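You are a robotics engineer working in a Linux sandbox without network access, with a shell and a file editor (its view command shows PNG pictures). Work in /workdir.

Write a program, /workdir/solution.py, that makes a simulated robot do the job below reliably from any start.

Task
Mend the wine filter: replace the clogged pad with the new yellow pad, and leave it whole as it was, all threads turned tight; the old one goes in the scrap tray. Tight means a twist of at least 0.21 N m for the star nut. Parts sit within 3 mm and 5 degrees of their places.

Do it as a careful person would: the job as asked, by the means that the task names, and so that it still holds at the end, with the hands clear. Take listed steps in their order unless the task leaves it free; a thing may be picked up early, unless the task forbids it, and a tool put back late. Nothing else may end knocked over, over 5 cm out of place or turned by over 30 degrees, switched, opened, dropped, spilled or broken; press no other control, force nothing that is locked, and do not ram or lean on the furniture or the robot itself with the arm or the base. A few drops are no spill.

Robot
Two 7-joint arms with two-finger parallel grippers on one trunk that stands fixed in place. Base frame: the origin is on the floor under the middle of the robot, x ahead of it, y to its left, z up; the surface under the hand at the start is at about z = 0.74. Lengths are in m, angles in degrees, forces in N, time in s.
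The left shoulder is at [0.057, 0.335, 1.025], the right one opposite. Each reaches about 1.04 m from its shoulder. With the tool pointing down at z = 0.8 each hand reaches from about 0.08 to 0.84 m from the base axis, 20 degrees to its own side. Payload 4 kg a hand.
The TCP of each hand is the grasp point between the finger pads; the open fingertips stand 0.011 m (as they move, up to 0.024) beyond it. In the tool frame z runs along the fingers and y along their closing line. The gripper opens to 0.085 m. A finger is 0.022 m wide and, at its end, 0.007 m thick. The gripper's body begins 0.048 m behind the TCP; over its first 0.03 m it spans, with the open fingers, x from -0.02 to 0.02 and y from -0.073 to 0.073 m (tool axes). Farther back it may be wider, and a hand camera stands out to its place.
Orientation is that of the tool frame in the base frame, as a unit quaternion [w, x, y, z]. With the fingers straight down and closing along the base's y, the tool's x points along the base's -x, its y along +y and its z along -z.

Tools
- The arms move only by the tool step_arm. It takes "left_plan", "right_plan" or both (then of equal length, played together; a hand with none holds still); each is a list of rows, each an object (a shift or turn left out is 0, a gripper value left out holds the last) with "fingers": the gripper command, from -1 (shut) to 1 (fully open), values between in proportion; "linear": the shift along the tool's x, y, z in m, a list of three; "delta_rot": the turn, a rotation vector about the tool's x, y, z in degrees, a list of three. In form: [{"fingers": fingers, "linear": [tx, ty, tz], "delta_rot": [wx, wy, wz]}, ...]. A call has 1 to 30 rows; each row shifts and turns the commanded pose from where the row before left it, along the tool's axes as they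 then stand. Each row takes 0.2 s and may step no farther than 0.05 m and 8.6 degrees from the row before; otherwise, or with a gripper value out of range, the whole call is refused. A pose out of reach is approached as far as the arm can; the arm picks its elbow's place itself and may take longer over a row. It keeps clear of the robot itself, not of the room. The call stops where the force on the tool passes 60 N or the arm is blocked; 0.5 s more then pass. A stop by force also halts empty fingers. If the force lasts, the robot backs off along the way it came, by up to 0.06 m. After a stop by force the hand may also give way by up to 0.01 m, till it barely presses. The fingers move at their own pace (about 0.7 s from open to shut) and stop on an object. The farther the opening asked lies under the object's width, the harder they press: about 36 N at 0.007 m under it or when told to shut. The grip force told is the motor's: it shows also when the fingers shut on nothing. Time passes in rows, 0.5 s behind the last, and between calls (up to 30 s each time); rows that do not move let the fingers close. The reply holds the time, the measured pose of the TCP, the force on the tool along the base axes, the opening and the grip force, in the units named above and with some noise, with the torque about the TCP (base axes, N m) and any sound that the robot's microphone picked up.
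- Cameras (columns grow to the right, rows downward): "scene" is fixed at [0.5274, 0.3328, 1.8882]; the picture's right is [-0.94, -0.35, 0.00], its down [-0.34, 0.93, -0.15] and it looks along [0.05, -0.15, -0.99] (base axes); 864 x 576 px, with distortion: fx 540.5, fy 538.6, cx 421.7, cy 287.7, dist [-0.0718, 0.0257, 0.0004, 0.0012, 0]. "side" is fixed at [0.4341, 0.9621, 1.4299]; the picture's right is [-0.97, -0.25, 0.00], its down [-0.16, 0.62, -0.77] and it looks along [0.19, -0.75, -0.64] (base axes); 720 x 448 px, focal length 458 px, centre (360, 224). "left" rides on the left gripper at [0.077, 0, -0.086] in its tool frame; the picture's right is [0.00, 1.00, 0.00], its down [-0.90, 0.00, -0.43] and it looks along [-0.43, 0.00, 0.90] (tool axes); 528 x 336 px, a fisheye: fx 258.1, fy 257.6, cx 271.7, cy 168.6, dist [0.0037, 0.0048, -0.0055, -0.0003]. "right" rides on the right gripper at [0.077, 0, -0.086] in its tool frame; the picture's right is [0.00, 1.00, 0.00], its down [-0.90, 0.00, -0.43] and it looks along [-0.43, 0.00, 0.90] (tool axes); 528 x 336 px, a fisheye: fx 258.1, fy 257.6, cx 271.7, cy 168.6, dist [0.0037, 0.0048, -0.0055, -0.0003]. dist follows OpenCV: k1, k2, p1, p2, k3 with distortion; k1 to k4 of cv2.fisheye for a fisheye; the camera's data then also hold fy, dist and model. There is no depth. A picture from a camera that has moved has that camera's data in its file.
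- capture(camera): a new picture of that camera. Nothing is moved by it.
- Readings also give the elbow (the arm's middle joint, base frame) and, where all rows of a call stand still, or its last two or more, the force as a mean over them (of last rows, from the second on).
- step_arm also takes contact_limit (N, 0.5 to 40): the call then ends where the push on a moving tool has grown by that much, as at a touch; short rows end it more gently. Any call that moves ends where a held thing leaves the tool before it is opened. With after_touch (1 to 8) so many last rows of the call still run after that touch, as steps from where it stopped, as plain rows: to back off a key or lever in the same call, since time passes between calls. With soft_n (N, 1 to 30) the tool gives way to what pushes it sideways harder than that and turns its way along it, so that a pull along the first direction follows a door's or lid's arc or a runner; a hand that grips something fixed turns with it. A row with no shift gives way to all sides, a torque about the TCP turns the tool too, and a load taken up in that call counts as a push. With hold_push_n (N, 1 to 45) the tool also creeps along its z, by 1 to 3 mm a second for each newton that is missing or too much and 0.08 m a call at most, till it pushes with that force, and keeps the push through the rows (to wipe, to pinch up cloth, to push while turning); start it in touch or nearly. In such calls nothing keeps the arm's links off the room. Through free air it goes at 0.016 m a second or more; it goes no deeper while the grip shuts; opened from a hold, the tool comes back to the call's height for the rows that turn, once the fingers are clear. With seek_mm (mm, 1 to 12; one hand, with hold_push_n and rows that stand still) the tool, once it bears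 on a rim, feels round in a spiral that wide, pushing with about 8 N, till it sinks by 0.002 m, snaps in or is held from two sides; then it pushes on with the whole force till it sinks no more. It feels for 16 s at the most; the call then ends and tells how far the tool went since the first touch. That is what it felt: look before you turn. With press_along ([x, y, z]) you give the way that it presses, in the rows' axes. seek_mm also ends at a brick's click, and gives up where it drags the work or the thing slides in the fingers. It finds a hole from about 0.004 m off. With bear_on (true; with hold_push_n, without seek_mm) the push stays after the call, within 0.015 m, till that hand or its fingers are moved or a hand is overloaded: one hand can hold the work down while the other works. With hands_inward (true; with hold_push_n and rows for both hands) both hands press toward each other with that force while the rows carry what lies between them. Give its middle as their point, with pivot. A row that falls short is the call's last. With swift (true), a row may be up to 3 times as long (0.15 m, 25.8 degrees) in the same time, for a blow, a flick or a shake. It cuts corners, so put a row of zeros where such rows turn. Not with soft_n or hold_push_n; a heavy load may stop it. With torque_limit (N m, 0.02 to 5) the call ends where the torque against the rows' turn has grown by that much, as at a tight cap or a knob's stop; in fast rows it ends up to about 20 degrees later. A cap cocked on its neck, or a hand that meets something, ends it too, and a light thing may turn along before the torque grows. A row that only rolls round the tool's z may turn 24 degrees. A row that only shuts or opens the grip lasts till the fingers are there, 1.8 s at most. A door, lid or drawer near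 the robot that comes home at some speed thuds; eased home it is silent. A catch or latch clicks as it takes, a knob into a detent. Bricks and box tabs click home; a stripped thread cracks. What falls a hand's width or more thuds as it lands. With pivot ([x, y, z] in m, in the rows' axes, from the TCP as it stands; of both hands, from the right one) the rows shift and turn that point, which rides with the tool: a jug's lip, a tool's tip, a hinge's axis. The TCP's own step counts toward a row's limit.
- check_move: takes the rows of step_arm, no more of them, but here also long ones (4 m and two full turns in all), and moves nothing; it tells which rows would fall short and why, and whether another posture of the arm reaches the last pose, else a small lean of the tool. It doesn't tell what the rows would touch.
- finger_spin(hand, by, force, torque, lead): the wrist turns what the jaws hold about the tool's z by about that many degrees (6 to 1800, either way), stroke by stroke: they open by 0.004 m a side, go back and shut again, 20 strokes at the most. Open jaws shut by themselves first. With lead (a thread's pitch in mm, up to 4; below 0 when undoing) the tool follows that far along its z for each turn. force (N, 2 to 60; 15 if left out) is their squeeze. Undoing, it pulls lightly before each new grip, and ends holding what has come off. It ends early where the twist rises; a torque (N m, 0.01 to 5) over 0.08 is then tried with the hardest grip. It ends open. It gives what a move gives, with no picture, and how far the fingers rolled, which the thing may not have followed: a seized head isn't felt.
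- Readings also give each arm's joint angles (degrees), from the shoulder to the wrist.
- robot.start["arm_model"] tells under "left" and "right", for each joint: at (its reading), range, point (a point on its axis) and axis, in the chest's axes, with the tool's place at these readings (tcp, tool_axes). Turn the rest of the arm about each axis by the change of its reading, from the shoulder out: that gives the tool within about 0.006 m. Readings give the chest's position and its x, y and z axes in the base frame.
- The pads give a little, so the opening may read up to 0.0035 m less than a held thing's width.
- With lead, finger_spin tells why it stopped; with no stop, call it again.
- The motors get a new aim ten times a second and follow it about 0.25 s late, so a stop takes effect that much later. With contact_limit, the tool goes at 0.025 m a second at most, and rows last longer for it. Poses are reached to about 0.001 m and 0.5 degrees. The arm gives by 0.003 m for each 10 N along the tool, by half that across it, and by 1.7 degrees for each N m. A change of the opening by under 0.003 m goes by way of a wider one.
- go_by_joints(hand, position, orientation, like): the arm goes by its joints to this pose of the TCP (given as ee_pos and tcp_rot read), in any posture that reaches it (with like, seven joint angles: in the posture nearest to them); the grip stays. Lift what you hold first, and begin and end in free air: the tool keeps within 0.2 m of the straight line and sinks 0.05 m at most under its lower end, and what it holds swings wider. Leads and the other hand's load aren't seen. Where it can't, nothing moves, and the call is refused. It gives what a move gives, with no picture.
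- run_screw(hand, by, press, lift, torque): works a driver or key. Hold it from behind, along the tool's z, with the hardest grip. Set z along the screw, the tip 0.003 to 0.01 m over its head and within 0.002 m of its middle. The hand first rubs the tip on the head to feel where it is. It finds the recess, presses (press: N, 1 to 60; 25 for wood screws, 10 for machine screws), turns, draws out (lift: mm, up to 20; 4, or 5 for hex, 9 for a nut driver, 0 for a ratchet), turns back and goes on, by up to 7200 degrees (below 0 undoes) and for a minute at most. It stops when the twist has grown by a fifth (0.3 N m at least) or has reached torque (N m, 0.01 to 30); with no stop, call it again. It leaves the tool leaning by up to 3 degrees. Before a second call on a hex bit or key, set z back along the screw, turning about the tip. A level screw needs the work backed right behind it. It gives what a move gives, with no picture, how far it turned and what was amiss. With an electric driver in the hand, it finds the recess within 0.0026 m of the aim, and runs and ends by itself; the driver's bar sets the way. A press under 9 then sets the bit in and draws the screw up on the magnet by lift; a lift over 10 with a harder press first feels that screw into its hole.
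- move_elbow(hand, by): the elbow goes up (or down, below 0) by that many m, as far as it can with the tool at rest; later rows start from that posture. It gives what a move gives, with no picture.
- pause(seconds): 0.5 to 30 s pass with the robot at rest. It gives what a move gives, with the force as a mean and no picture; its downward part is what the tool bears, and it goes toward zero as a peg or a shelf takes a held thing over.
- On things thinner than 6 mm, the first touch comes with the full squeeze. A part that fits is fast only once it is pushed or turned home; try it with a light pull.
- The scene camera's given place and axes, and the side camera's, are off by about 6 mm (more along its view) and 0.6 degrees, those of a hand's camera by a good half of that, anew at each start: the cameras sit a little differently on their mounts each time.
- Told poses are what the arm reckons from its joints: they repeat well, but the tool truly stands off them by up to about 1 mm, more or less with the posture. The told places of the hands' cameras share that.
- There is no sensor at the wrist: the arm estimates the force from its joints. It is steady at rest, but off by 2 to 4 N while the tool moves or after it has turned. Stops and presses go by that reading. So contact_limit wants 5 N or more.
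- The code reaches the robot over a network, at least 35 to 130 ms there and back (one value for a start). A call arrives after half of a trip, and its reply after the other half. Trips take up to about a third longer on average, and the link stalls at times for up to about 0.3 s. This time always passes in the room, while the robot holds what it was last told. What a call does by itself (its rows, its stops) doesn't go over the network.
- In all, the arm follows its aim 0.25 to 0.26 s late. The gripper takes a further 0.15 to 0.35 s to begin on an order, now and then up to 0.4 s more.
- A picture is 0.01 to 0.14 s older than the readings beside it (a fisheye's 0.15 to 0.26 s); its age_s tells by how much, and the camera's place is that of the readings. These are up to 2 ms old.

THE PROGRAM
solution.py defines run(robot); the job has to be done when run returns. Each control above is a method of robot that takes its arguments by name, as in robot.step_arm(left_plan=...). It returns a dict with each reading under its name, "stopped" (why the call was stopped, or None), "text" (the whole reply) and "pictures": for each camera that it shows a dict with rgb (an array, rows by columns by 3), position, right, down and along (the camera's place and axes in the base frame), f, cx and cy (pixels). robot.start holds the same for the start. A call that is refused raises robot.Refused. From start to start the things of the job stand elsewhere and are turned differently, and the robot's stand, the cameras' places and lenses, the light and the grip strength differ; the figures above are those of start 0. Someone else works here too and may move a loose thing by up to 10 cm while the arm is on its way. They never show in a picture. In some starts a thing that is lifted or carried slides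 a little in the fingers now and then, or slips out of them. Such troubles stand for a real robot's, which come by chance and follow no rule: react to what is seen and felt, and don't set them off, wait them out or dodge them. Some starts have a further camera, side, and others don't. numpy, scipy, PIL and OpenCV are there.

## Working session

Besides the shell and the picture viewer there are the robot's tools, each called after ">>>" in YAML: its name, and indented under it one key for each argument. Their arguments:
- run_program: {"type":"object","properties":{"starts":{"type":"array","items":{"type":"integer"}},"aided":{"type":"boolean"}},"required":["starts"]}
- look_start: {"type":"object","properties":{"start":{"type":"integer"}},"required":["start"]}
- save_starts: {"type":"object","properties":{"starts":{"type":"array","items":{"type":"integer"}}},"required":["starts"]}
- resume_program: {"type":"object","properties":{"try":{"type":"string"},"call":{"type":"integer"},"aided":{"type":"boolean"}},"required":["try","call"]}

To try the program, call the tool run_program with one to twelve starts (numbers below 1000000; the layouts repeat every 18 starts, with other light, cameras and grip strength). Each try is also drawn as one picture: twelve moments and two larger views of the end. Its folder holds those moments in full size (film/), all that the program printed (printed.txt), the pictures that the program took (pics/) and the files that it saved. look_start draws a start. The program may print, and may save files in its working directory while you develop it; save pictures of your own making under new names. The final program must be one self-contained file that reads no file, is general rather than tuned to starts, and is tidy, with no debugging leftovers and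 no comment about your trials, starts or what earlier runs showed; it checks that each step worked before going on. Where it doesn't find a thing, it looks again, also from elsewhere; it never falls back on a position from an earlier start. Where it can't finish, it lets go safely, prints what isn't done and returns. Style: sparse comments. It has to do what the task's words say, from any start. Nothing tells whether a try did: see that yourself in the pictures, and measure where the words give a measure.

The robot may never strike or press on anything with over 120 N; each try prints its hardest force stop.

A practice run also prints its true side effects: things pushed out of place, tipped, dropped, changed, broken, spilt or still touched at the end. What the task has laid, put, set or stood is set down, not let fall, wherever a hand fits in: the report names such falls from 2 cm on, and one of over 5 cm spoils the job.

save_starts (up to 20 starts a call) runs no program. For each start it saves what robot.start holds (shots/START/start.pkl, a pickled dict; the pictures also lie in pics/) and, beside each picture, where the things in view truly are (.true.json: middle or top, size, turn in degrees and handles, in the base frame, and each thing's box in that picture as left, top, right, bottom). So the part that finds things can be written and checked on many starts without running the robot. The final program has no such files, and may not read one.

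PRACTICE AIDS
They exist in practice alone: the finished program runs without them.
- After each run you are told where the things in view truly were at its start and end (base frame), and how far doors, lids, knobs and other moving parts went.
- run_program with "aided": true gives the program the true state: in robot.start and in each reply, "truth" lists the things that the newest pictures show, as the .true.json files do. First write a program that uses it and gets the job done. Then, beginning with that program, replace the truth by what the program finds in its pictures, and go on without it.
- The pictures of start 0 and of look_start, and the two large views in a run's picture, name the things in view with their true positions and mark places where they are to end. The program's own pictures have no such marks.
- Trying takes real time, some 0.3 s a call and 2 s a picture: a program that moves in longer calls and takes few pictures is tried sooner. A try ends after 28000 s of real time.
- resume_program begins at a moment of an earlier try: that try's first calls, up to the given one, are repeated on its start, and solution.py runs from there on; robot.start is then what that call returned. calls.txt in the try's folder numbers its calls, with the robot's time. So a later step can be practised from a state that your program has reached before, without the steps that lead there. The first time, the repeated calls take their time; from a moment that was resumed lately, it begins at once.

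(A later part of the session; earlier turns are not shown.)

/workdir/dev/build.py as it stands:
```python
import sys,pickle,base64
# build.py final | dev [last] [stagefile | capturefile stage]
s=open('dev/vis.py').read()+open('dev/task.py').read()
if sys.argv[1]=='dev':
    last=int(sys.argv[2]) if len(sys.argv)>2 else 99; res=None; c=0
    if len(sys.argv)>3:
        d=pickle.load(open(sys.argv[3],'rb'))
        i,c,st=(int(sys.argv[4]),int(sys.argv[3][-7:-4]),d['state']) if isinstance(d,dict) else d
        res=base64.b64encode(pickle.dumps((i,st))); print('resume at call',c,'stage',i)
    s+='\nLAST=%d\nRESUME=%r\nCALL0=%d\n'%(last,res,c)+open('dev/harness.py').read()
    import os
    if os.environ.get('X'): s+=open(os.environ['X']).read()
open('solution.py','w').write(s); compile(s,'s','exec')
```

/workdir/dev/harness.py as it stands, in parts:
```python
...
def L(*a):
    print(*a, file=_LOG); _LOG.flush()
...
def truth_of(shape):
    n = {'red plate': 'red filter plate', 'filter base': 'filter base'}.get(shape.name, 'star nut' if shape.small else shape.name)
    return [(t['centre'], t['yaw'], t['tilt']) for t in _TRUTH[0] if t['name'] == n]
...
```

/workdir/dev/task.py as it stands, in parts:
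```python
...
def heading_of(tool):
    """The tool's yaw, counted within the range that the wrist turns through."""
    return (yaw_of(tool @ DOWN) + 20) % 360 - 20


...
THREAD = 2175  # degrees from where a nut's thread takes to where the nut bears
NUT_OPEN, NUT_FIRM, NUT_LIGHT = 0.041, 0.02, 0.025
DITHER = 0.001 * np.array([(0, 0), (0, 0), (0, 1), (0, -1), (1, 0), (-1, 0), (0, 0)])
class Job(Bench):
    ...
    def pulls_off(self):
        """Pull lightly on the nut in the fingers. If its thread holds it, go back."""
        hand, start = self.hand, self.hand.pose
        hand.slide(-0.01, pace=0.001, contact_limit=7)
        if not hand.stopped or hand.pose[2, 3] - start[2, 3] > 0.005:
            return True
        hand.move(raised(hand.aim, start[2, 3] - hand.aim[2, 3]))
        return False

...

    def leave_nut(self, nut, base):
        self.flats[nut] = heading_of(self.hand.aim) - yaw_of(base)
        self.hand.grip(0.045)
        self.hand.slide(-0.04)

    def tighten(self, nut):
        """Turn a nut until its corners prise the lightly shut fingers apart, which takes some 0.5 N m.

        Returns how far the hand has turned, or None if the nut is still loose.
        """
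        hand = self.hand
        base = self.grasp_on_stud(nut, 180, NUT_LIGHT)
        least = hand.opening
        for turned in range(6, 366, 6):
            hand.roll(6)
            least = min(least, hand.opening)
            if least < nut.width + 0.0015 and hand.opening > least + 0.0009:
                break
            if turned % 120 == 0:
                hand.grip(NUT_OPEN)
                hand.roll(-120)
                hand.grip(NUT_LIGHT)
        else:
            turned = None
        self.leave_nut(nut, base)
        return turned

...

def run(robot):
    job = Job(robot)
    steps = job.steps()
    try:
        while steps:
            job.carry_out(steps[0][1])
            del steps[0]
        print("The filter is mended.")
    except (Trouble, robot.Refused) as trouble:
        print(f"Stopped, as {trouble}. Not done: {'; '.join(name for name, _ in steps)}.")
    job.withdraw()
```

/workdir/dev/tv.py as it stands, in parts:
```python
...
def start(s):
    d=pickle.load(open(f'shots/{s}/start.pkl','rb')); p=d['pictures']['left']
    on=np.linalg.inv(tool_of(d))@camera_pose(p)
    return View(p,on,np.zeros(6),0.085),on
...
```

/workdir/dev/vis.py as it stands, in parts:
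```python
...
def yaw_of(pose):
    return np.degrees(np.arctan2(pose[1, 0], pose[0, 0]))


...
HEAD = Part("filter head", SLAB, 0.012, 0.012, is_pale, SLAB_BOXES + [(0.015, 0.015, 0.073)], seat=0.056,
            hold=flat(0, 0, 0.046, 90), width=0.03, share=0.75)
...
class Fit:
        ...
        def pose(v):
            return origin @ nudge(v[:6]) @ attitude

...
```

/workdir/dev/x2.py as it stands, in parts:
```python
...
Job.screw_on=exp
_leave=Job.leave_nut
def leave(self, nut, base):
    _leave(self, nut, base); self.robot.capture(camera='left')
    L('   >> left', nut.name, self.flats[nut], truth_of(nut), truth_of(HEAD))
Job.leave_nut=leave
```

```bash
cd /workdir && cut -c1-200 runs/019_start16/log.txt
```

```text
  #383  t657/2 (617.4 255.9 837.7|62.26 t0.1) j7 72 F[-0.5 -1.7  4.9] T0.17 w41.1/0  
STAGE 11 screw on the first nut at call 383
  #384 grip<exp t659/6 (617.4 255.9 837.8|62.26 t0.1) j7 72 F[-0.7 -2.   5.4] T0.06 w28.5/13  
  #385 roll<exp t661/11 (617.7 255.3 837.6|2.64 t0.2) j7 128 F[-0.5  2.8  3.2] T0.02 w28.5/14  
  #386 grip<leave_nut<leave t662/15 (617.7 255.3 836.4|2.52 t0.2) j7 128 F[1.2 1.  0.8] T0.06 w44.8/0  
  #387 slide<leave_nut<leave t663/16 (617.8 255.2 877.0|2.52 t0.3) j7 130 F[-0.5  1.   0.3] T-0.10 w44.8/0  
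  #388 capture
   >> left first star nut -81.6545419673711 [([0.618, 0.256, 0.821], -178.0, 0), ([0.517, 0.009, 0.753], -96.0, 0)] [([0.611, 0.186, 0.832], -96.0, 0)]
STAGE 12 screw on the second nut at call 388
  #389 move<travel<locate t667/21 (517.4 8.0 831.0|84.41 t0.3) j7 25 F[-1.2 -1.3  4.4] T0.14 w44.8/0  
  #390 rest<look<locate<pick t668/21 (517.4 8.3 831.0|84.41 t0.3) j7 25 F[-1.8 -1.3  4.6] T0.05 w44.8/0  
  #391 capture
    spot second star nut (516.9 10.3 740.0|83.70 t0.0) n50 sh0.86 exp (515.9 9.4 740.0|84.07 t0.0) [([0.618, 0.256, 0.821], -178.0, 0), ([0.517, 0.009, 0.753], -96.0, 0)]
  #392 move<travel<take t669/24 (518.7 8.9 800.7|83.92 t0.3) j7 25 F[-1.1 -2.4  4.4] T0.21 w42.9/0  
  #393 move<settle<take t670/25 (518.7 9.0 800.7|83.92 t0.3) j7 25 F[-0.9 -2.4  4.6] T0.19 w42.9/0  
  #394 move<settle<take t671/26 (518.0 10.0 800.8|83.92 t0.4) j7 24 F[-0.8 -2.   4.7] T0.13 w42.9/0  
  #395 move<settle<take t672/28 (516.7 9.5 800.8|83.92 t0.2) j7 24 F[-1.5 -1.3  4.9] T0.18 w42.9/0  
  #396 move<lower<take t674/30 (517.0 10.3 770.3|83.92 t0.2) j7 23 F[ 1.2 -0.2  0.8] T0.05 w42.9/0  
  #397 grip<take<pick t675/31 (517.1 10.4 770.6|83.35 t0.3) j7 24 F[ 0.4 -0.2  0.2] T0.03 w28.5/35  
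  #398 move<take<pick t677/33 (517.7 10.6 796.4|83.35 t0.3) j7 24 F[ 0.  -0.3 -1.1] T-0.24 w28.5/35  
  #399 rest<look<take<pick t678/35 (517.4 10.7 795.9|83.35 t0.3) j7 24 F[ 0.4 -1.  -1.1] T-0.15 w28.5/35  
  #400 capture
    refit second star nut [-0.69  0.34  1.29 -0.28  0.32  0.21] n24 sh1.00  (517.4 10.0 766.2|83.68 t0.5) [([0.618, 0.256, 0.821], -178.0, 0), ([0.518, 0.01, 0.778], -96.0, 0)]
  #401 move<travel<locate t680/40 (610.8 185.8 949.4|83.84 t0.4) j7 52 F[ 0.7 -0.8 -0.5] T-0.02 w28.5/36  
  #402 rest<look<locate<bring t681/42 (610.6 185.9 949.2|83.84 t0.2) j7 52 F[ 0.9 -0.3 -0.5] T0.09 w28.5/34  
  #403 capture
    refit second star nut [-0.85  0.17  1.42 -0.14  0.14  0.43] n24 sh1.00  (611.0 184.7 919.3|84.27 t0.4) [([0.618, 0.256, 0.821], -178.0, 0), ([0.611, 0.185, 0.931], -96.0, 0)]
    spot filter base (609.4 185.9 740.0|83.92 t0.0) n76 sh1.00 exp (609.9 186.1 740.0|83.92 t0.0) [([0.596, 0.187, 0.78], -96.0, 0)]
  #404 move<travel<start_thread t686/52 (602.6 115.4 860.9|-110.27 t0.3) j7 -106 F[ 0.1 -0.3 -0.7] T-0.12 w28.5/35  
  #405 roll<start_thread<screw_on t687/54 (602.3 116.3 861.3|-56.31 t0.3) j7 -138 F[-0.2  0.5 -2.1] T-0.08 w28.5/34  
  #406 rest<look<start_thread<screw_on t688/56 (602.2 116.2 861.2|-56.31 t0.3) j7 -138 F[ 0.4  0.5 -2.3] T-0.10 w28.5/35  
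  #407 capture
    refit second star nut [-1.17  0.32  1.81 -0.29  0.6   0.32] n24 sh1.00  (601.7 117.7 832.2|-55.95 t1.1) [([0.618, 0.256, 0.821], -178.0, 0), ([0.602, 0.117, 0.844], 124.0, 1)]
  #408 move<settle<start_thread t689/59 (603.6 114.8 853.2|-56.31 t0.3) j7 -138 F[ 0.5  0.9 -1.7] T0.02 w28.5/35  
  #409 move<settle<start_thread t690/60 (602.4 115.9 852.6|-56.31 t0.3) j7 -137 F[ 0.6 -0.2 -2.1] T-0.04 w28.5/35  
  #410 move<settle<start_thread t691/62 (602.8 115.0 853.3|-55.95 t0.3) j7 -138 F[ 0.  -0.3 -1.7] T-0.13 w28.5/35  
  #411 move<lower<start_thread t693/66 (601.9 115.3 845.9|-55.79 t0.3) j7 -138 F[2.  0.3 1.1] T-0.05 w28.5/35 stopped in row 6 (left hand): the force on the tool changed by as much as was asked; the c
  #412 roll<start_thread<screw_on t698/81 (602.8 116.4 845.1|3.90 t0.3) j7 120 F[-2.6  1.7 -1.9] T0.09 w28.5/35  
  #413 slide<pulls_off<start_thread t700/87 (602.7 116.4 845.1|4.13 t0.2) j7 120 F[-1.5 -0.1 -0.4] T-0.03 w28.5/35 stopped in row 8 (left hand): the force on the tool changed by as much as was asked; 
  #414 move<pulls_off<start_thread t701/89 (602.7 116.4 845.1|4.24 t0.2) j7 120 F[-0.6 -0.1 -0.3] T0.01 w28.5/35  
  #415 grip<screw_on<exp t702/92 (603.2 115.7 845.3|4.24 t0.2) j7 120 F[-0.4  0.3 -1.2] T0.03 w41.1/0  
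  #416 move<screw_on<exp t703/93 (602.5 115.8 845.7|4.24 t0.2) j7 120 F[-0.7  0.5 -1.3] T-0.01 w41.1/0  
  #417 roll<screw_on<exp t708/99 (602.3 115.6 845.6|-55.69 t0.4) j7 -111 F[ 0.7 -1.9  1.6] T-0.07 w41.1/0  
  #418 grip<screw_on<exp t710/102 (602.1 115.7 845.3|-55.79 t0.3) j7 -111 F[ 0.4 -2.2  1.1] T-0.12 w28.5/14  
  #419 roll<screw_on<exp t714/112 (601.8 116.5 844.3|4.01 t0.3) j7 123 F[-2.  -0.3 -1.1] T-0.19 w28.5/13  
  #420 grip<screw_on<exp t716/114 (601.9 116.5 844.4|4.01 t0.3) j7 123 F[-1.  -0.3 -0.4] T-0.19 w40.7/0  
  #421 move<screw_on<exp t716/115 (601.8 116.4 844.3|4.01 t0.2) j7 123 F[-1.4 -0.4 -0.3] T-0.18 w40.7/0  
  #422 roll<screw_on<exp t721/118 (601.8 116.1 844.2|-56.05 t0.3) j7 -109 F[-0.9 -2.1  1.6] T-0.04 w40.7/0  
  #423 grip<screw_on<exp t723/120 (601.7 116.3 844.0|-56.05 t0.1) j7 -109 F[-0.4 -2.3  1.1] T0.01 w28.5/14  
  #424 roll<screw_on<exp t728/131 (601.6 116.5 843.4|4.01 t0.1) j7 119 F[-1.3 -0.8 -0.8] T-0.09 w28.5/13  
  #425 grip<screw_on<exp t729/133 (601.6 116.5 843.4|4.01 t0.1) j7 119 F[-0.8 -0.4 -0.9] T-0.04 w40.7/0  
  #426 move<screw_on<exp t730/134 (601.6 116.5 843.4|4.01 t0.1) j7 119 F[-0.7 -0.3 -0.9] T-0.02 w40.7/0  
  #427 roll<screw_on<exp t735/137 (602.5 116.1 843.4|-55.95 t0.2) j7 -111 F[-0.3 -2.3  2.5] T-0.03 w40.7/0  
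  #428 grip<screw_on<exp t736/139 (602.0 115.9 843.0|-55.95 t0.1) j7 -111 F[-0.8 -2.6  1.8] T-0.02 w28.5/13  
  #429 roll<screw_on<exp t741/150 (601.8 116.3 842.2|4.01 t0.3) j7 123 F[-2.4 -0.3  0.4] T-0.21 w28.5/14  
  #430 grip<screw_on<exp t742/152 (601.8 116.3 842.2|4.13 t0.3) j7 123 F[-1.8 -0.4 -0.9] T-0.20 w40.7/0  
  #431 move<screw_on<exp t743/152 (601.8 116.3 842.3|4.13 t0.3) j7 123 F[-2.  -0.5 -1. ] T-0.14 w40.7/0  
  #432 roll<screw_on<exp t748/156 (602.1 115.9 842.0|-55.79 t0.2) j7 -109 F[-1.2 -2.   1.8] T0.07 w40.7/0  
  #433 grip<screw_on<exp t750/159 (601.8 116.0 841.8|-55.95 t0.1) j7 -109 F[-1.7 -1.4  1.7] T-0.10 w28.5/13  
  #434 roll<screw_on<exp t755/170 (601.8 116.3 840.9|3.67 t0.1) j7 120 F[-2.9 -1.   1.6] T-0.08 w28.5/14  
  #435 grip<screw_on<exp t756/172 (601.7 116.3 839.7|3.67 t0.1) j7 120 F[-1.4 -0.2  1.5] T-0.02 w40.7/0  
  #436 move<screw_on<exp t757/172 (601.8 116.3 839.9|3.67 t0.1) j7 120 F[-1.4 -0.1  1.3] T-0.01 w40.7/0  
  #437 roll<screw_on<exp t762/176 (602.8 115.9 840.6|-55.69 t0.4) j7 -111 F[-1.9 -1.   1.4] T-0.04 w40.7/0  
  #438 grip<screw_on<exp t763/179 (602.1 115.4 840.3|-55.95 t0.3) j7 -111 F[-1.4 -3.8  2.2] T-0.02 w28.5/14  
  #439 roll<screw_on<exp t768/192 (602.4 116.4 839.4|3.90 t0.3) j7 122 F[-2.3 -0.1  0.2] T-0.08 w28.5/13  
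  #440 grip<screw_on<exp t769/194 (602.4 116.4 839.5|4.01 t0.2) j7 122 F[-1.4  0.2  0. ] T-0.08 w40.7/0  
  #441 move<screw_on<exp t770/195 (602.3 116.3 839.4|4.01 t0.2) j7 122 F[-1.3  0.1 -0.3] T-0.10 w40.7/0  
  #442 roll<screw_on<exp t775/198 (601.9 115.8 839.1|-55.95 t0.3) j7 -111 F[-0.6 -2.3  1.1] T-0.08 w40.7/0  
  #443 grip<screw_on<exp t777/201 (601.9 115.9 838.9|-56.05 t0.3) j7 -111 F[-0.2 -2.4  1.5] T-0.04 w28.5/13  
  #444 roll<screw_on<exp t782/215 (601.8 116.2 838.2|3.90 t0.4) j7 119 F[-2.5 -0.9 -0.8] T-0.20 w28.5/14  
  #445 grip<screw_on<exp t783/217 (601.9 116.3 838.4|3.90 t0.3) j7 119 F[-0.8 -0.9 -0.6] T-0.17 w40.7/0  
  #446 move<screw_on<exp t784/218 (601.8 116.2 838.2|3.90 t0.3) j7 119 F[-0.9 -0.6 -1. ] T-0.16 w40.7/0  
  #447 roll<screw_on<exp t786/219 (601.4 116.4 836.1|63.76 t0.2) j7 79 F[-1.  -1.9  3.4] T-0.01 w40.7/0  
  #448 grip<screw_on<exp t788/223 (601.6 116.3 836.2|63.76 t0.1) j7 79 F[-0.4 -2.1  1.8] T0.03 w28.5/13  
  #449 roll<screw_on<exp t790/227 (601.8 116.2 836.3|4.24 t0.4) j7 119 F[-2.2 -1.8 -2.8] T-0.18 w28.5/14  
  #450 grip<leave_nut<leave t792/228 (602.2 116.1 837.1|4.24 t0.4) j7 119 F[-0.8  0.7 -0.1] T-0.29 w44.8/0  
  #451 slide<leave_nut<leave t793/229 (601.8 115.9 877.1|4.13 t0.4) j7 121 F[-1.7  0.3 -0.2] T-0.16 w44.8/0  
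  #452 capture
   >> left second star nut -80.0160196799303 [([0.618, 0.256, 0.821], -178.0, 0), ([0.602, 0.116, 0.821], 124.0, 0)] [([0.611, 0.185, 0.832], -96.0, 0)]
STAGE 13 tighten the nuts at call 452
  #453 move<travel<locate t796/233 (609.5 185.8 948.3|84.16 t0.2) j7 55 F[-1.4 -2.7  3.1] T0.05 w44.8/0  
  #454 rest<look<locate<grasp_on_stud t797/234 (609.5 185.0 948.0|84.00 t0.2) j7 56 F[-1.2 -2.9  2.9] T0.07 w44.8/0  
  #455 capture
    spot filter base (609.3 186.2 740.0|83.87 t0.0) n81 sh1.00 exp (609.4 185.9 740.0|83.92 t0.0) [([0.597, 0.187, 0.78], -96.0, 0)]
  #456 move<travel<grasp_on_stud t800/239 (601.1 116.1 876.4|-176.10 t0.2) j7 -42 F[-1.9 -3.3  6.5] T0.18 w44.8/0  
  #457 move<settle<grasp_on_stud t801/240 (601.6 116.2 866.2|-176.22 t0.2) j7 -42 F[-1.4 -3.9  4.5] T0.27 w44.8/0  
  #458 move<settle<grasp_on_stud t802/240 (601.3 116.2 867.8|-176.22 t0.2) j7 -42 F[-1.6 -3.1  4.9] T0.24 w44.8/0  
  #459 move<lower<grasp_on_stud t804/243 (601.6 116.2 837.6|-176.10 t0.2) j7 -43 F[ 0.8 -0.5  1.7] T-0.16 w44.8/0  
  #460 move<settle<grasp_on_stud t804/244 (601.7 116.3 838.1|-176.10 t0.2) j7 -43 F[ 1.  -0.6  1.2] T-0.21 w44.8/0  
  #461 grip<grasp_on_stud<tighten t806/248 (601.7 116.2 838.1|-176.10 t0.4) j7 -43 F[ 0.3 -1.   0.9] T-0.15 w28.5/13  
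  #462 roll<tighten<tighten_nuts t807/250 (601.7 116.2 838.1|178.28 t0.4) j7 -38 F[ 1.6 -0.6  0.4] T-0.03 w28.5/13  
  #463 roll<tighten<tighten_nuts t808/251 (601.7 116.2 838.1|172.20 t0.3) j7 -32 F[-0.3 -0.5  0.2] T0.04 w28.5/13  
  #464 roll<tighten<tighten_nuts t809/253 (601.7 116.3 838.1|166.56 t0.3) j7 -28 F[ 0.1 -0.6  1.9] T0.15 w28.5/13  
  #465 roll<tighten<tighten_nuts t809/256 (601.7 116.3 838.0|160.66 t0.3) j7 -22 F[0.4 0.2 0.2] T0.10 w28.9/14  
  #466 roll<tighten<tighten_nuts t810/258 (601.6 116.3 838.0|154.82 t0.3) j7 -18 F[-0.3 -0.6  1.4] T0.18 w28.9/13  
  #467 roll<tighten<tighten_nuts t811/260 (601.8 116.2 838.0|148.90 t0.3) j7 -13 F[ 0.7 -0.4  0.3] T0.33 w29.6/16  
  #468 grip<leave_nut<leave t812/261 (601.8 116.2 837.9|147.84 t0.2) j7 -12 F[ 0.2  0.1 -0.6] T-0.21 w45.5/0  
  #469 slide<leave_nut<leave t813/262 (601.7 116.3 878.5|147.84 t0.1) j7 -10 F[ 0.2 -0.2  0.1] T-0.26 w45.5/0  
  #470 capture
   >> left second star nut 63.98398032006972 [([0.618, 0.256, 0.821], -178.0, 0), ([0.602, 0.116, 0.821], 93.0, 0)] [([0.611, 0.185, 0.832], -96.0, 0)]
  #471 move<travel<locate t816/267 (609.4 186.5 949.2|83.84 t0.2) j7 56 F[ 0.3  0.9 -1.6] T-0.23 w45.5/0  
  #472 rest<look<locate<grasp_on_stud t817/268 (609.5 186.5 948.8|83.84 t0.3) j7 56 F[ 0.6  1.1 -1.9] T-0.21 w45.5/0  
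  #473 capture
    spot filter base (609.2 186.1 740.0|83.86 t0.0) n84 sh1.00 exp (609.3 186.2 740.0|83.87 t0.0) [([0.597, 0.187, 0.78], -96.0, 0)]
  #474 move<travel<grasp_on_stud t820/273 (616.6 255.5 877.6|-177.82 t0.3) j7 -28 F[ 0.9 -1.3  0.6] T-0.08 w45.5/0  
  #475 move<settle<grasp_on_stud t821/274 (616.6 255.9 867.2|-177.94 t0.2) j7 -28 F[ 0.  -0.6  0. ] T-0.20 w45.5/0  
  #476 move<settle<grasp_on_stud t822/275 (616.4 255.8 868.4|-177.94 t0.1) j7 -28 F[-0.1 -0.9 -0.3] T-0.17 w45.5/0  
  #477 move<lower<grasp_on_stud t824/277 (616.9 255.5 838.2|-177.94 t0.2) j7 -29 F[0.8 0.2 0.4] T0.07 w45.5/0  
  #478 move<settle<grasp_on_stud t825/278 (617.0 255.7 838.2|-177.94 t0.2) j7 -29 F[0.7 0.1 0.1] T0.05 w45.5/0  
  #479 grip<grasp_on_stud<tighten t826/282 (616.9 255.3 838.2|-177.48 t0.3) j7 -29 F[0.1 0.9 1. ] T0.08 w28.5/13  
  #480 roll<tighten<tighten_nuts t827/284 (617.0 255.3 838.2|176.56 t0.2) j7 -24 F[-0.3 -0.9  1.4] T0.09 w28.5/13  
  #481 roll<tighten<tighten_nuts t828/287 (617.0 255.3 838.2|170.82 t0.1) j7 -19 F[1.5 0.3 1.7] T0.29 w28.5/13  
  #482 roll<tighten<tighten_nuts t829/289 (616.9 255.3 838.2|164.83 t0.1) j7 -14 F[0.8 0.7 1. ] T0.37 w28.5/13  
  #483 roll<tighten<tighten_nuts t830/291 (617.0 255.4 838.2|159.02 t0.1) j7 -10 F[-0.4  0.3  0.8] T0.40 w28.9/13  
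  #484 roll<tighten<tighten_nuts t830/292 (617.1 255.3 838.2|152.93 t0.0) j7 -4 F[0.6 0.4 0. ] T0.43 w29.2/14  
  #485 roll<tighten<tighten_nuts t831/294 (617.1 255.3 838.1|147.12 t0.0) j7 1 F[ 0.9 -1.3  0.4] T0.47 w30.0/17  
  #486 grip<leave_nut<leave t832/295 (617.1 255.3 838.2|146.54 t0.1) j7 1 F[ 0.1 -0.4  0.1] T-0.01 w44.8/0  
  #487 slide<leave_nut<leave t834/296 (616.9 255.9 878.5|146.54 t0.2) j7 3 F[ 1.6 -0.3 -0.3] T-0.16 w44.8/0  
  #488 capture
   >> left first star nut 62.34545803262891 [([0.618, 0.256, 0.821], 152.0, 0), ([0.602, 0.116, 0.821], 93.0, 0)] [([0.611, 0.185, 0.832], -96.0, 0)]
  #489 move<travel<locate t836/300 (609.2 186.4 949.5|83.84 t0.2) j7 55 F[ 1.   0.5 -2.2] T-0.12 w44.8/0  
  #490 rest<look<locate<grasp_on_stud t837/301 (609.0 186.2 949.6|84.09 t0.2) j7 55 F[ 1.   0.5 -1.9] T-0.11 w44.8/0  
  #491 capture
    spot filter base (609.6 185.9 740.0|83.95 t0.0) n82 sh1.00 exp (609.2 186.1 740.0|83.86 t0.0) [([0.597, 0.187, 0.78], -96.0, 0)]
  #492 move<travel<grasp_on_stud t841/305 (602.8 116.4 878.5|-151.76 t0.3) j7 -64 F[1.  0.6 0.7] T-0.05 w44.8/0  
  #493 move<settle<grasp_on_stud t842/306 (601.7 115.9 868.6|-151.76 t0.4) j7 -64 F[ 1.4 -0.9  0.2] T0.08 w44.8/0  
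  #494 move<lower<grasp_on_stud t843/307 (602.6 116.3 838.3|-151.76 t0.4) j7 -65 F[-0.4  1.1  0.8] T0.09 w44.8/0  
  #495 move<settle<grasp_on_stud t844/308 (602.7 116.2 838.6|-151.76 t0.3) j7 -65 F[-0.3  1.7  1.5] T-0.02 w44.8/0  
  #496 grip<grasp_on_stud<tighten t846/310 (602.5 116.6 838.8|-151.51 t0.2) j7 -65 F[-1.6  2.4  2.5] T0.38 w29.6/17  
  #497 roll<tighten<tighten_nuts t847/312 (602.7 116.6 838.7|-156.93 t0.2) j7 -60 F[-0.3 -0.1  0.2] T0.39 w30.7/20  
  #498 grip<leave_nut<leave t848/313 (602.7 116.6 838.7|-157.85 t0.2) j7 -59 F[-0.5  0.3  0. ] T-0.07 w45.5/0  
  #499 slide<leave_nut<leave t849/314 (602.7 116.1 878.6|-157.85 t0.2) j7 -59 F[ 0.1  2.2 -0.2] T-0.17 w45.5/0  
  #500 capture
   >> left second star nut 117.98398032006968 [([0.618, 0.256, 0.821], 152.0, 0), ([0.602, 0.116, 0.821], 92.0, 0)] [([0.611, 0.185, 0.832], -96.0, 0)]
STAGE 14 check the filter at call 500
  #501 move<travel<locate t851/318 (609.7 185.8 949.9|-95.84 t0.1) j7 -106 F[ 0.1  1.1 -1.5] T-0.12 w45.5/0  
  #502 rest<look<locate<inspect t852/320 (609.3 185.7 950.1|-96.00 t0.3) j7 -106 F[-0.5  1.  -1. ] T-0.19 w45.5/0  
  #503 capture
    spot filter base (609.7 185.8 740.0|83.98 t0.0) n84 sh1.00 exp (609.6 185.9 740.0|83.95 t0.0) [([0.597, 0.187, 0.78], -96.0, 0)]
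  #504 rest<look<inspect<carry_out t854/322 (609.3 185.6 950.0|-96.00 t0.3) j7 -106 F[-0.5  0.7 -1.2] T-0.14 w45.5/0  
  #505 capture
  #506 grip<withdraw t855/325 (609.3 185.7 950.1|-96.00 t0.3) j7 -106 F[-0.6  0.5 -1.7] T-0.13 w58.5/0  
  #507 move<withdraw t856/326 (609.3 185.7 950.1|-96.00 t0.3) j7 -106 F[-1.   0.5 -2. ] T-0.13 w58.5/0  
  #508 move<travel<withdraw t859/328 (450.6 307.9 1080.3|-96.00 t0.2) j7 -90 F[-1.7  1.4 -1.7] T-0.22 w58.5/0  
```

```bash
cd /workdir && python3 - <<'E'
s=open('dev/task.py').read()
def rep(a,b,n=1):
    global s
    assert s.count(a)==n,(s.count(a),a)
    s=s.replace(a,b)
rep('NUT_LIGHT = 0.041, 0.02, 0.025','NUT_LIGHT = 0.041, 0.02, 0.024')
rep('if not hand.stopped or hand.pose[2, 3] - start[2, 3] > 0.005:','if hand.pose[2, 3] - start[2, 3] > 0.005:')
rep('''    def leave_nut(self, nut, base):
        self.flats[nut] = heading_of(self.hand.aim) - yaw_of(base)
''','''    def leave_nut(self, nut, base, lag=0):
        self.flats[nut] = heading_of(self.hand.aim) + lag - yaw_of(base)
''')
rep('''            turned = None
        self.leave_nut(nut, base)''','''            turned = None
        self.leave_nut(nut, base, lag=4)''')
open('dev/task.py','w').write(s)
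h=open('dev/harness.py').read()
h=h.replace("def run(robot):","""_leave=Job.leave_nut
def leave(self, nut, base, **k):
    _leave(self, nut, base, **k)
    if _TRUTH[0]: self.robot.capture(camera='left'); L('   >> left', nut.name, '%.0f' % self.flats[nut], truth_of(nut), truth_of(HEAD))
Job.leave_nut=leave
def run(robot):""")
open('dev/harness.py','w').write(h)
E
python3 dev/build.py dev 99
```

```text
(no output)
```

>>> run_program:
  starts: [4,7,0,5,2,10,11,12,13,14,15,17]
  aided: true

```text
start 4: the program ran to its end; ended at 517 s after 293 calls; force stops 0; side effects: none; picture: runs/020_start4/film.png
truly, at the start (base frame, m): filter base middle [0.645, 0.164, 0.78], turned -121.0 degrees; yellow pad middle [0.575, 0.457, 0.764], turned -80.0 degrees; red filter plate middle [0.657, 0.157, 0.786], turned -121.0 degrees; white pad middle [0.657, 0.157, 0.794], turned -121.0 degrees; filter head middle [0.657, 0.157, 0.832], turned -121.0 degrees; star nut middle [0.693, 0.217, 0.821], turned -121.0 degrees; star nut middle [0.62, 0.098, 0.821], turned -121.0 degrees; clogged pad middle [0.657, 0.157, 0.778], turned -121.0 degrees; scrap top [0.584, -0.141, 0.744], turned -97.0 degrees; pad board middle [0.649, 0.469, 0.751], turned -80.0 degrees; scrap tray middle [0.584, -0.141, 0.751], turned -97.0 degrees
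truly, at the end (base frame, m): filter base middle [0.645, 0.165, 0.78], turned -121.0 degrees; yellow pad middle [0.575, 0.457, 0.764], turned -80.0 degrees; red filter plate middle [0.626, -0.12, 0.76], turned -98.0 degrees; white pad middle [0.71, 0.48, 0.764], turned -80.0 degrees; filter head middle [0.403, 0.17, 0.776], turned -90.0 degrees; star nut middle [0.545, 0.271, 0.753], turned -121.0 degrees; star nut middle [0.524, 0.031, 0.753], turned -121.0 degrees; clogged pad middle [0.589, -0.142, 0.762], turned -98.0 degrees; scrap top [0.587, -0.144, 0.744], turned -97.0 degrees; muslin middle [0.4, -0.533, 0.759], its own corners [[0.305, -0.573, 0.741], [0.348, -0.5, 0.741], [0.453, -0.509, 0.741], [0.394, -0.604, 0.742]], 23% lying open; blue glass cloth middle [0.575, -0.557, 0.76], its own corners [[0.573, -0.56, 0.741], [0.619, -0.44, 0.758], [0.627, -0.485, 0.771], [0.477, -0.613, 0.741]], 22% lying open; pad board middle [0.649, 0.469, 0.751], turned -80.0 degrees
FAILED 6 put the clogged pad in the scrap tray Trouble('the clogged pad does not go into the tray')

start 7: the program ran to its end; ended at 899 s after 549 calls; force stops 0; side effects: none; picture: runs/020_start7/film.png
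truly, at the start (base frame, m): filter base middle [0.583, 0.125, 0.78], turned -119.0 degrees; yellow pad middle [0.55, 0.433, 0.764], turned -98.0 degrees; red filter plate middle [0.595, 0.118, 0.786], turned -119.0 degrees; white pad middle [0.595, 0.118, 0.794], turned -119.0 degrees; filter head middle [0.595, 0.118, 0.832], turned -119.0 degrees; star nut middle [0.628, 0.18, 0.821], turned -119.0 degrees; star nut middle [0.562, 0.057, 0.821], turned -119.0 degrees; clogged pad middle [0.595, 0.118, 0.778], turned -119.0 degrees; scrap top [0.549, -0.188, 0.744], turned -87.0 degrees; scrap tray middle [0.549, -0.188, 0.751], turned -87.0 degrees
truly, at the end (base frame, m): filter base middle [0.583, 0.125, 0.78], turned -118.0 degrees; yellow pad middle [0.596, 0.118, 0.778], turned -119.0 degrees; red filter plate middle [0.595, 0.118, 0.786], turned -119.0 degrees; white pad middle [0.595, 0.118, 0.794], turned -119.0 degrees; filter head middle [0.595, 0.117, 0.832], turned -119.0 degrees; star nut middle [0.628, 0.18, 0.821], turned 134.0 degrees; star nut middle [0.562, 0.057, 0.821], turned 126.0 degrees; clogged pad middle [0.55, -0.187, 0.746], turned -87.0 degrees; scrap top [0.55, -0.189, 0.744], turned -87.0 degrees; muslin middle [0.35, -0.583, 0.759], its own corners [[0.255, -0.623, 0.741], [0.298, -0.55, 0.741], [0.403, -0.558, 0.741], [0.344, -0.654, 0.742]], 23% lying open; blue glass cloth middle [0.526, -0.607, 0.76], its own corners [[0.523, -0.61, 0.741], [0.57, -0.49, 0.758], [0.578, -0.535, 0.771], [0.427, -0.663, 0.741]], 22% lying open; pad board middle [0.625, 0.423, 0.751], turned -98.0 degrees
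Starting the step again: the white pad has slipped.
END 1662.1522176265717

start 0: the program ran to its end; ended at 894 s after 529 calls; force stops 0; side effects: none; picture: runs/020_start0/film.png
truly, at the start (base frame, m): filter base middle [0.699, 0.195, 0.78], turned -96.0 degrees; yellow pad middle [0.582, 0.49, 0.764], turned -87.0 degrees; red filter plate middle [0.713, 0.193, 0.786], turned -96.0 degrees; white pad middle [0.713, 0.193, 0.794], turned -96.0 degrees; filter head middle [0.713, 0.193, 0.832], turned -96.0 degrees; star nut middle [0.719, 0.263, 0.821], turned -96.0 degrees; star nut middle [0.706, 0.124, 0.821], turned -96.0 degrees; clogged pad middle [0.713, 0.193, 0.778], turned -96.0 degrees; scrap top [0.624, -0.158, 0.744], turned -98.0 degrees; scrap tray middle [0.624, -0.158, 0.751], turned -98.0 degrees
truly, at the end (base frame, m): filter base middle [0.699, 0.195, 0.78], turned -96.0 degrees; yellow pad middle [0.713, 0.194, 0.778], turned -96.0 degrees; red filter plate middle [0.713, 0.194, 0.786], turned -96.0 degrees; white pad middle [0.713, 0.194, 0.794], turned -96.0 degrees; filter head middle [0.713, 0.192, 0.832], turned -96.0 degrees; star nut middle [0.72, 0.263, 0.821], turned 139.0 degrees; star nut middle [0.706, 0.124, 0.821], turned 99.0 degrees; clogged pad middle [0.613, -0.158, 0.746], turned -98.0 degrees; scrap top [0.625, -0.158, 0.744], turned -98.0 degrees; muslin middle [0.4, -0.533, 0.759], its own corners [[0.305, -0.573, 0.741], [0.348, -0.5, 0.741], [0.453, -0.509, 0.741], [0.394, -0.604, 0.742]], 23% lying open; blue glass cloth middle [0.575, -0.557, 0.76], its own corners [[0.573, -0.56, 0.741], [0.619, -0.44, 0.758], [0.627, -0.485, 0.771], [0.477, -0.613, 0.741]], 22% lying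 open; pad board middle [0.656, 0.494, 0.751], turned -87.0 degrees
Starting the step again: the white pad has slipped.
END 1532.466099023819

start 5: the program ran to its end; ended at 486 s after 289 calls; force stops 0; side effects: none; picture: runs/020_start5/film.png
truly, at the start (base frame, m): filter base middle [0.644, 0.177, 0.78], turned -112.0 degrees; yellow pad middle [0.609, 0.46, 0.764], turned -87.0 degrees; red filter plate middle [0.656, 0.172, 0.786], turned -112.0 degrees; white pad middle [0.656, 0.172, 0.794], turned -112.0 degrees; filter head middle [0.656, 0.172, 0.832], turned -112.0 degrees; star nut middle [0.682, 0.237, 0.821], turned -112.0 degrees; star nut middle [0.631, 0.107, 0.821], turned -112.0 degrees; clogged pad middle [0.656, 0.172, 0.778], turned -112.0 degrees; scrap top [0.625, -0.166, 0.744], turned -108.0 degrees; scrap tray middle [0.625, -0.166, 0.751], turned -108.0 degrees; pad board middle [0.684, 0.464, 0.751], turned -87.0 degrees
truly, at the end (base frame, m): filter base middle [0.644, 0.177, 0.78], turned -112.0 degrees; yellow pad middle [0.403, -0.111, 0.742], turned -90.0 degrees; red filter plate middle [0.383, 0.35, 0.746], turned -90.0 degrees; white pad middle [0.745, 0.467, 0.764], turned -87.0 degrees; filter head middle [0.403, 0.13, 0.776], turned -90.0 degrees; star nut middle [0.526, 0.259, 0.753], turned -51.0 degrees; star nut middle [0.547, 0.019, 0.753], turned -51.0 degrees; clogged pad middle [0.621, -0.159, 0.746], turned -108.0 degrees; scrap top [0.625, -0.167, 0.744], turned -108.0 degrees; muslin middle [0.4, -0.533, 0.759], its own corners [[0.305, -0.573, 0.741], [0.348, -0.5, 0.741], [0.453, -0.508, 0.741], [0.394, -0.604, 0.742]], 23% lying open; blue glass cloth middle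 [0.576, -0.557, 0.76], its own corners [[0.573, -0.56, 0.741], [0.62, -0.44, 0.758], [0.628, -0.485, 0.771], [0.477, -0.613, 0.741]], 22% lying open; pad board middle [0.684, 0.464, 0.751], turned -87.0 degrees
FAILED 7 fit the yellow pad Trouble('the yellow pad does not go onto the studs')

start 2: the program ran to its end; ended at 834 s after 493 calls; force stops 0; side effects: none; picture: runs/020_start2/film.png
truly, at the start (base frame, m): filter base middle [0.526, 0.166, 0.78], turned -55.0 degrees; yellow pad middle [0.558, 0.487, 0.764], turned -89.0 degrees; red filter plate middle [0.537, 0.174, 0.786], turned -55.0 degrees; white pad middle [0.537, 0.174, 0.794], turned -55.0 degrees; filter head middle [0.537, 0.174, 0.832], turned -55.0 degrees; star nut middle [0.497, 0.231, 0.821], turned -55.0 degrees; star nut middle [0.578, 0.117, 0.821], turned -55.0 degrees; clogged pad middle [0.537, 0.174, 0.778], turned -55.0 degrees; scrap top [0.572, -0.155, 0.744], turned -69.0 degrees; scrap tray middle [0.572, -0.155, 0.751], turned -69.0 degrees
truly, at the end (base frame, m): filter base middle [0.526, 0.166, 0.78], turned -55.0 degrees; yellow pad middle [0.538, 0.173, 0.778], turned -55.0 degrees; red filter plate middle [0.538, 0.174, 0.786], turned -55.0 degrees; white pad middle [0.539, 0.174, 0.794], turned -55.0 degrees; filter head middle [0.537, 0.174, 0.832], turned 124.0 degrees; star nut middle [0.497, 0.231, 0.821], turned -145.0 degrees; star nut middle [0.578, 0.117, 0.821], turned 149.0 degrees; clogged pad middle [0.571, -0.159, 0.746], turned -69.0 degrees; scrap top [0.572, -0.156, 0.744], turned -69.0 degrees; muslin middle [0.35, -0.533, 0.759], its own corners [[0.255, -0.573, 0.741], [0.298, -0.5, 0.741], [0.403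, -0.508, 0.741], [0.344, -0.604, 0.742]], 23% lying open; blue glass cloth middle [0.526, -0.557, 0.76], its own corners [[0.523, -0.56, 0.741], [0.57, -0.44, 0.758], [0.578, -0.485, 0.771], [0.427, -0.613, 0.741]], 22% lying open; pad board middle [0.633, 0.488, 0.751], turned -89.0 degrees
END 1437.8349089622498

start 10: the program ran to its end; ended at 838 s after 488 calls; force stops 0; side effects: none; picture: runs/020_start10/film.png
truly, at the start (base frame, m): filter base middle [0.693, 0.165, 0.78], turned -93.0 degrees; yellow pad middle [0.578, 0.477, 0.764], turned -102.0 degrees; red filter plate middle [0.706, 0.165, 0.786], turned -93.0 degrees; white pad middle [0.706, 0.165, 0.794], turned -93.0 degrees; filter head middle [0.706, 0.165, 0.832], turned -93.0 degrees; star nut middle [0.71, 0.234, 0.821], turned -93.0 degrees; star nut middle [0.703, 0.095, 0.821], turned -93.0 degrees; clogged pad middle [0.706, 0.165, 0.778], turned -93.0 degrees; scrap top [0.581, -0.154, 0.744], turned -69.0 degrees; pad board middle [0.651, 0.461, 0.751], turned -102.0 degrees; scrap tray middle [0.581, -0.154, 0.751], turned -69.0 degrees
truly, at the end (base frame, m): filter base middle [0.693, 0.165, 0.78], turned -93.0 degrees; yellow pad middle [0.707, 0.165, 0.778], turned -93.0 degrees; red filter plate middle [0.707, 0.164, 0.786], turned -93.0 degrees; white pad middle [0.706, 0.164, 0.794], turned -92.0 degrees; filter head middle [0.706, 0.164, 0.832], turned -93.0 degrees; star nut middle [0.71, 0.234, 0.821], turned 125.0 degrees; star nut middle [0.703, 0.095, 0.821], turned 94.0 degrees; clogged pad middle [0.582, -0.157, 0.746], turned -68.0 degrees; scrap top [0.583, -0.156, 0.744], turned -69.0 degrees; muslin middle [0.4,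 -0.533, 0.759], its own corners [[0.305, -0.573, 0.741], [0.348, -0.5, 0.741], [0.453, -0.509, 0.741], [0.394, -0.604, 0.742]], 23% lying open; blue glass cloth middle [0.575, -0.557, 0.76], its own corners [[0.573, -0.56, 0.741], [0.619, -0.44, 0.758], [0.627, -0.485, 0.771], [0.477, -0.613, 0.741]], 22% lying open; pad board middle [0.651, 0.461, 0.751], turned -102.0 degrees
END 1450.7390232086182

start 11: the program ran to its end; ended at 505 s after 288 calls; force stops 0; side effects: fi clogged was dropped, not set down; picture: runs/020_start11/film.png
truly, at the start (base frame, m): filter base middle [0.663, 0.169, 0.78], turned -115.0 degrees; yellow pad middle [0.519, 0.47, 0.764], turned -91.0 degrees; red filter plate middle [0.675, 0.164, 0.786], turned -115.0 degrees; white pad middle [0.675, 0.164, 0.794], turned -115.0 degrees; filter head middle [0.675, 0.164, 0.832], turned -115.0 degrees; star nut middle [0.705, 0.227, 0.821], turned -115.0 degrees; star nut middle [0.646, 0.1, 0.821], turned -115.0 degrees; clogged pad middle [0.675, 0.164, 0.778], turned -115.0 degrees; scrap top [0.531, -0.149, 0.744], turned -94.0 degrees; scrap tray middle [0.531, -0.149, 0.751], turned -94.0 degrees; pad board middle [0.594, 0.469, 0.751], turned -91.0 degrees
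truly, at the end (base frame, m): filter base middle [0.663, 0.169, 0.78], turned -115.0 degrees; yellow pad middle [0.519, 0.47, 0.764], turned -91.0 degrees; red filter plate middle [0.352, 0.0, 0.746], turned -90.0 degrees; white pad middle [0.654, 0.469, 0.764], turned -91.0 degrees; filter head middle [0.392, 0.219, 0.776], turned -90.0 degrees; star nut middle [0.555, 0.269, 0.753], turned -55.0 degrees; star nut middle [0.494, 0.069, 0.753], turned -55.0 degrees; clogged pad middle [0.58, -0.036, 0.764], turned -45.0 degrees; scrap top [0.531, -0.149, 0.744], turned -94.0 degrees; muslin middle [0.35, -0.533, 0.759], its own corners [[0.255, -0.573, 0.741], [0.298, -0.5, 0.741], [0.403, -0.509, 0.741], [0.344, -0.604, 0.742]], 23% lying open; blue glass cloth middle [0.525, -0.557, 0.76], its own corners [[0.523, -0.56, 0.741], [0.569, -0.44, 0.758], [0.577, -0.485, 0.771], [0.427, -0.613, 0.741]], 22% lying open; pad board middle [0.594, 0.469, 0.751], turned -91.0 degrees
FAILED 6 put the clogged pad in the scrap tray Trouble('the clogged pad does not go into the tray')

start 12: the program ran to its end; ended at 909 s after 552 calls; force stops 0; side effects: none; picture: runs/020_start12/film.png
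truly, at the start (base frame, m): filter base middle [0.616, 0.153, 0.78], turned -71.0 degrees; yellow pad middle [0.602, 0.496, 0.764], turned -91.0 degrees; red filter plate middle [0.629, 0.158, 0.786], turned -71.0 degrees; white pad middle [0.629, 0.158, 0.794], turned -71.0 degrees; filter head middle [0.629, 0.158, 0.832], turned -71.0 degrees; star nut middle [0.605, 0.224, 0.821], turned -71.0 degrees; star nut middle [0.652, 0.092, 0.821], turned -71.0 degrees; clogged pad middle [0.629, 0.158, 0.778], turned -71.0 degrees; scrap top [0.616, -0.141, 0.744], turned -102.0 degrees; scrap tray middle [0.616, -0.141, 0.751], turned -102.0 degrees
truly, at the end (base frame, m): filter base middle [0.616, 0.153, 0.78], turned -71.0 degrees; yellow pad middle [0.629, 0.157, 0.778], turned -71.0 degrees; red filter plate middle [0.629, 0.158, 0.786], turned -71.0 degrees; white pad middle [0.63, 0.157, 0.794], turned -70.0 degrees; filter head middle [0.629, 0.156, 0.832], turned -71.0 degrees; star nut middle [0.606, 0.224, 0.821], turned 145.0 degrees; star nut middle [0.652, 0.092, 0.821], turned 124.0 degrees; clogged pad middle [0.618, -0.144, 0.746], turned -102.0 degrees; scrap top [0.617, -0.142, 0.744], turned -102.0 degrees; muslin middle [0.4, -0.533, 0.759], its own corners [[0.305, -0.573, 0.741], [0.348, -0.5, 0.741], [0.453, -0.509, 0.741], [0.394, -0.604, 0.742]], 23% lying open; blue glass cloth middle [0.575, -0.557, 0.76], its own corners [[0.573, -0.56, 0.741], [0.619, -0.44, 0.758], [0.627, -0.485, 0.771], [0.477, -0.613, 0.741]], 22% lying open; pad board middle [0.677, 0.495, 0.751], turned -91.0 degrees
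END 1584.9237122535706

start 13: the program ran to its end; ended at 924 s after 550 calls; force stops 0; side effects: none; picture: runs/020_start13/film.png
truly, at the start (base frame, m): filter base middle [0.615, 0.199, 0.78], turned -86.0 degrees; yellow pad middle [0.592, 0.45, 0.764], turned -87.0 degrees; red filter plate middle [0.628, 0.2, 0.786], turned -86.0 degrees; white pad middle [0.628, 0.2, 0.794], turned -86.0 degrees; filter head middle [0.628, 0.2, 0.832], turned -86.0 degrees; star nut middle [0.624, 0.27, 0.821], turned -86.0 degrees; star nut middle [0.633, 0.13, 0.821], turned -86.0 degrees; clogged pad middle [0.628, 0.2, 0.778], turned -86.0 degrees; scrap top [0.607, -0.16, 0.744], turned -82.0 degrees; scrap tray middle [0.607, -0.16, 0.751], turned -82.0 degrees; pad board middle [0.667, 0.453, 0.751], turned -87.0 degrees
truly, at the end (base frame, m): filter base middle [0.615, 0.199, 0.78], turned -86.0 degrees; yellow pad middle [0.628, 0.2, 0.778], turned -87.0 degrees; red filter plate middle [0.629, 0.2, 0.786], turned -87.0 degrees; white pad middle [0.629, 0.2, 0.794], turned -87.0 degrees; filter head middle [0.629, 0.199, 0.832], turned -86.0 degrees; star nut middle [0.624, 0.27, 0.821], turned 107.0 degrees; star nut middle [0.633, 0.13, 0.821], turned 118.0 degrees; clogged pad middle [0.608, -0.164, 0.746], turned -82.0 degrees; scrap top [0.608, -0.161, 0.744], turned -82.0 degrees; muslin middle [0.4, -0.533, 0.759], its own corners [[0.305, -0.573, 0.741], [0.348, -0.5, 0.741], [0.453, -0.508, 0.741], [0.394, -0.604, 0.742]], 23% lying open; blue glass cloth middle [0.576, -0.557, 0.76], its own corners [[0.573, -0.56, 0.741], [0.62, -0.44, 0.758], [0.628, -0.485, 0.771], [0.477, -0.613, 0.741]], 22% lying open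; pad board middle [0.667, 0.453, 0.751], turned -87.0 degrees
END 1557.3330600261688

start 14: the program ran to its end; ended at 838 s after 492 calls; force stops 0; side effects: none; picture: runs/020_start14/film.png
truly, at the start (base frame, m): filter base middle [0.629, 0.163, 0.78], turned -52.0 degrees; yellow pad middle [0.572, 0.464, 0.764], turned -83.0 degrees; red filter plate middle [0.64, 0.171, 0.786], turned -52.0 degrees; white pad middle [0.64, 0.171, 0.794], turned -52.0 degrees; filter head middle [0.64, 0.171, 0.832], turned -52.0 degrees; star nut middle [0.597, 0.226, 0.821], turned -52.0 degrees; star nut middle [0.683, 0.116, 0.821], turned -52.0 degrees; clogged pad middle [0.64, 0.171, 0.778], turned -52.0 degrees; scrap top [0.593, -0.147, 0.744], turned -79.0 degrees; scrap tray middle [0.593, -0.147, 0.751], turned -79.0 degrees; pad board middle [0.646, 0.474, 0.751], turned -83.0 degrees
truly, at the end (base frame, m): filter base middle [0.629, 0.163, 0.78], turned -52.0 degrees; yellow pad middle [0.64, 0.171, 0.778], turned -52.0 degrees; red filter plate middle [0.64, 0.171, 0.786], turned -52.0 degrees; white pad middle [0.64, 0.17, 0.794], turned -52.0 degrees; filter head middle [0.64, 0.17, 0.832], turned 128.0 degrees; star nut middle [0.597, 0.226, 0.821], turned -158.0 degrees; star nut middle [0.683, 0.116, 0.821], turned 149.0 degrees; clogged pad middle [0.595, -0.151, 0.746], turned -79.0 degrees; scrap top [0.594, -0.148, 0.744], turned -79.0 degrees; muslin middle [0.4, -0.533, 0.759], its own corners [[0.305, -0.573, 0.741], [0.348, -0.5, 0.741], [0.453, -0.509, 0.741], [0.394, -0.604, 0.742]], 23% lying open; blue glass cloth middle [0.575, -0.557, 0.76], its own corners [[0.573, -0.56, 0.741], [0.619,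 -0.44, 0.758], [0.627, -0.485, 0.771], [0.477, -0.613, 0.741]], 22% lying open; pad board middle [0.646, 0.474, 0.751], turned -83.0 degrees
END 1476.6919422149658

start 15: the program ran to its end; ended at 885 s after 543 calls; force stops 0; side effects: none; picture: runs/020_start15/film.png
truly, at the start (base frame, m): filter base middle [0.614, 0.218, 0.78], turned -101.0 degrees; yellow pad middle [0.598, 0.515, 0.764], turned -85.0 degrees; red filter plate middle [0.627, 0.215, 0.786], turned -101.0 degrees; white pad middle [0.627, 0.215, 0.794], turned -101.0 degrees; filter head middle [0.627, 0.215, 0.832], turned -101.0 degrees; star nut middle [0.641, 0.284, 0.821], turned -101.0 degrees; star nut middle [0.614, 0.147, 0.821], turned -101.0 degrees; clogged pad middle [0.627, 0.215, 0.778], turned -101.0 degrees; scrap top [0.625, -0.074, 0.744], turned -99.0 degrees; scrap tray middle [0.625, -0.074, 0.751], turned -99.0 degrees; pad board middle [0.673, 0.522, 0.751], turned -85.0 degrees
truly, at the end (base frame, m): filter base middle [0.614, 0.218, 0.78], turned -101.0 degrees; yellow pad middle [0.628, 0.216, 0.778], turned -101.0 degrees; red filter plate middle [0.628, 0.216, 0.786], turned -101.0 degrees; white pad middle [0.628, 0.214, 0.794], turned -101.0 degrees; filter head middle [0.627, 0.214, 0.832], turned -101.0 degrees; star nut middle [0.641, 0.284, 0.821], turned -163.0 degrees; star nut middle [0.614, 0.147, 0.821], turned 154.0 degrees; clogged pad middle [0.627, -0.074, 0.746], turned -99.0 degrees; scrap top [0.625, -0.074, 0.744], turned -99.0 degrees; muslin middle [0.4, -0.483, 0.759], its own corners [[0.305, -0.523, 0.741], [0.348, -0.45, 0.741], [0.453, -0.458, 0.741], [0.394, -0.554, 0.742]], 23% lying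 open; blue glass cloth middle [0.576, -0.507, 0.76], its own corners [[0.573, -0.51, 0.741], [0.62, -0.39, 0.758], [0.628, -0.435, 0.771], [0.477, -0.563, 0.741]], 22% lying open
END 1593.7202870845795

start 17: the program ran to its end; ended at 364 s after 179 calls; force stops 0; side effects: none; picture: runs/020_start17/film.png
truly, at the start (base frame, m): filter base middle [0.514, 0.14, 0.78], turned -103.0 degrees; yellow pad middle [0.536, 0.455, 0.764], turned -97.0 degrees; red filter plate middle [0.527, 0.137, 0.786], turned -103.0 degrees; white pad middle [0.527, 0.137, 0.794], turned -103.0 degrees; filter head middle [0.527, 0.137, 0.832], turned -103.0 degrees; star nut middle [0.543, 0.205, 0.821], turned -103.0 degrees; star nut middle [0.511, 0.069, 0.821], turned -103.0 degrees; clogged pad middle [0.527, 0.137, 0.778], turned -103.0 degrees; scrap top [0.556, -0.183, 0.744], turned -86.0 degrees; pad board middle [0.61, 0.446, 0.751], turned -97.0 degrees; scrap tray middle [0.556, -0.183, 0.751], turned -86.0 degrees
truly, at the end (base frame, m): filter base middle [0.514, 0.14, 0.78], turned -103.0 degrees; yellow pad middle [0.536, 0.455, 0.764], turned -97.0 degrees; red filter plate middle [0.527, 0.137, 0.786], turned -103.0 degrees; white pad middle [0.527, 0.136, 0.81], turned -102.0 degrees; filter head middle [0.415, 0.032, 0.791], turned -64.0 degrees; star nut middle [0.396, 0.24, 0.753], turned -43.0 degrees; star nut middle [0.547, -0.026, 0.754], turned -137.0 degrees; clogged pad middle [0.527, 0.137, 0.778], turned -103.0 degrees; scrap top [0.556, -0.184, 0.744], turned -86.0 degrees; muslin middle [0.35, -0.583, 0.759], its own corners [[0.255, -0.623, 0.741], [0.298, -0.55, 0.741], [0.403, -0.558, 0.741], [0.344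, -0.654, 0.742]], 23% lying open; blue glass cloth middle [0.526, -0.607, 0.76], its own corners [[0.523, -0.61, 0.741], [0.57, -0.49, 0.758], [0.578, -0.535, 0.771], [0.427, -0.663, 0.741]], 22% lying open; pad board middle [0.61, 0.446, 0.751], turned -97.0 degrees
FAILED 4 take off the white pad Trouble('the white pad cannot be picked up')
```

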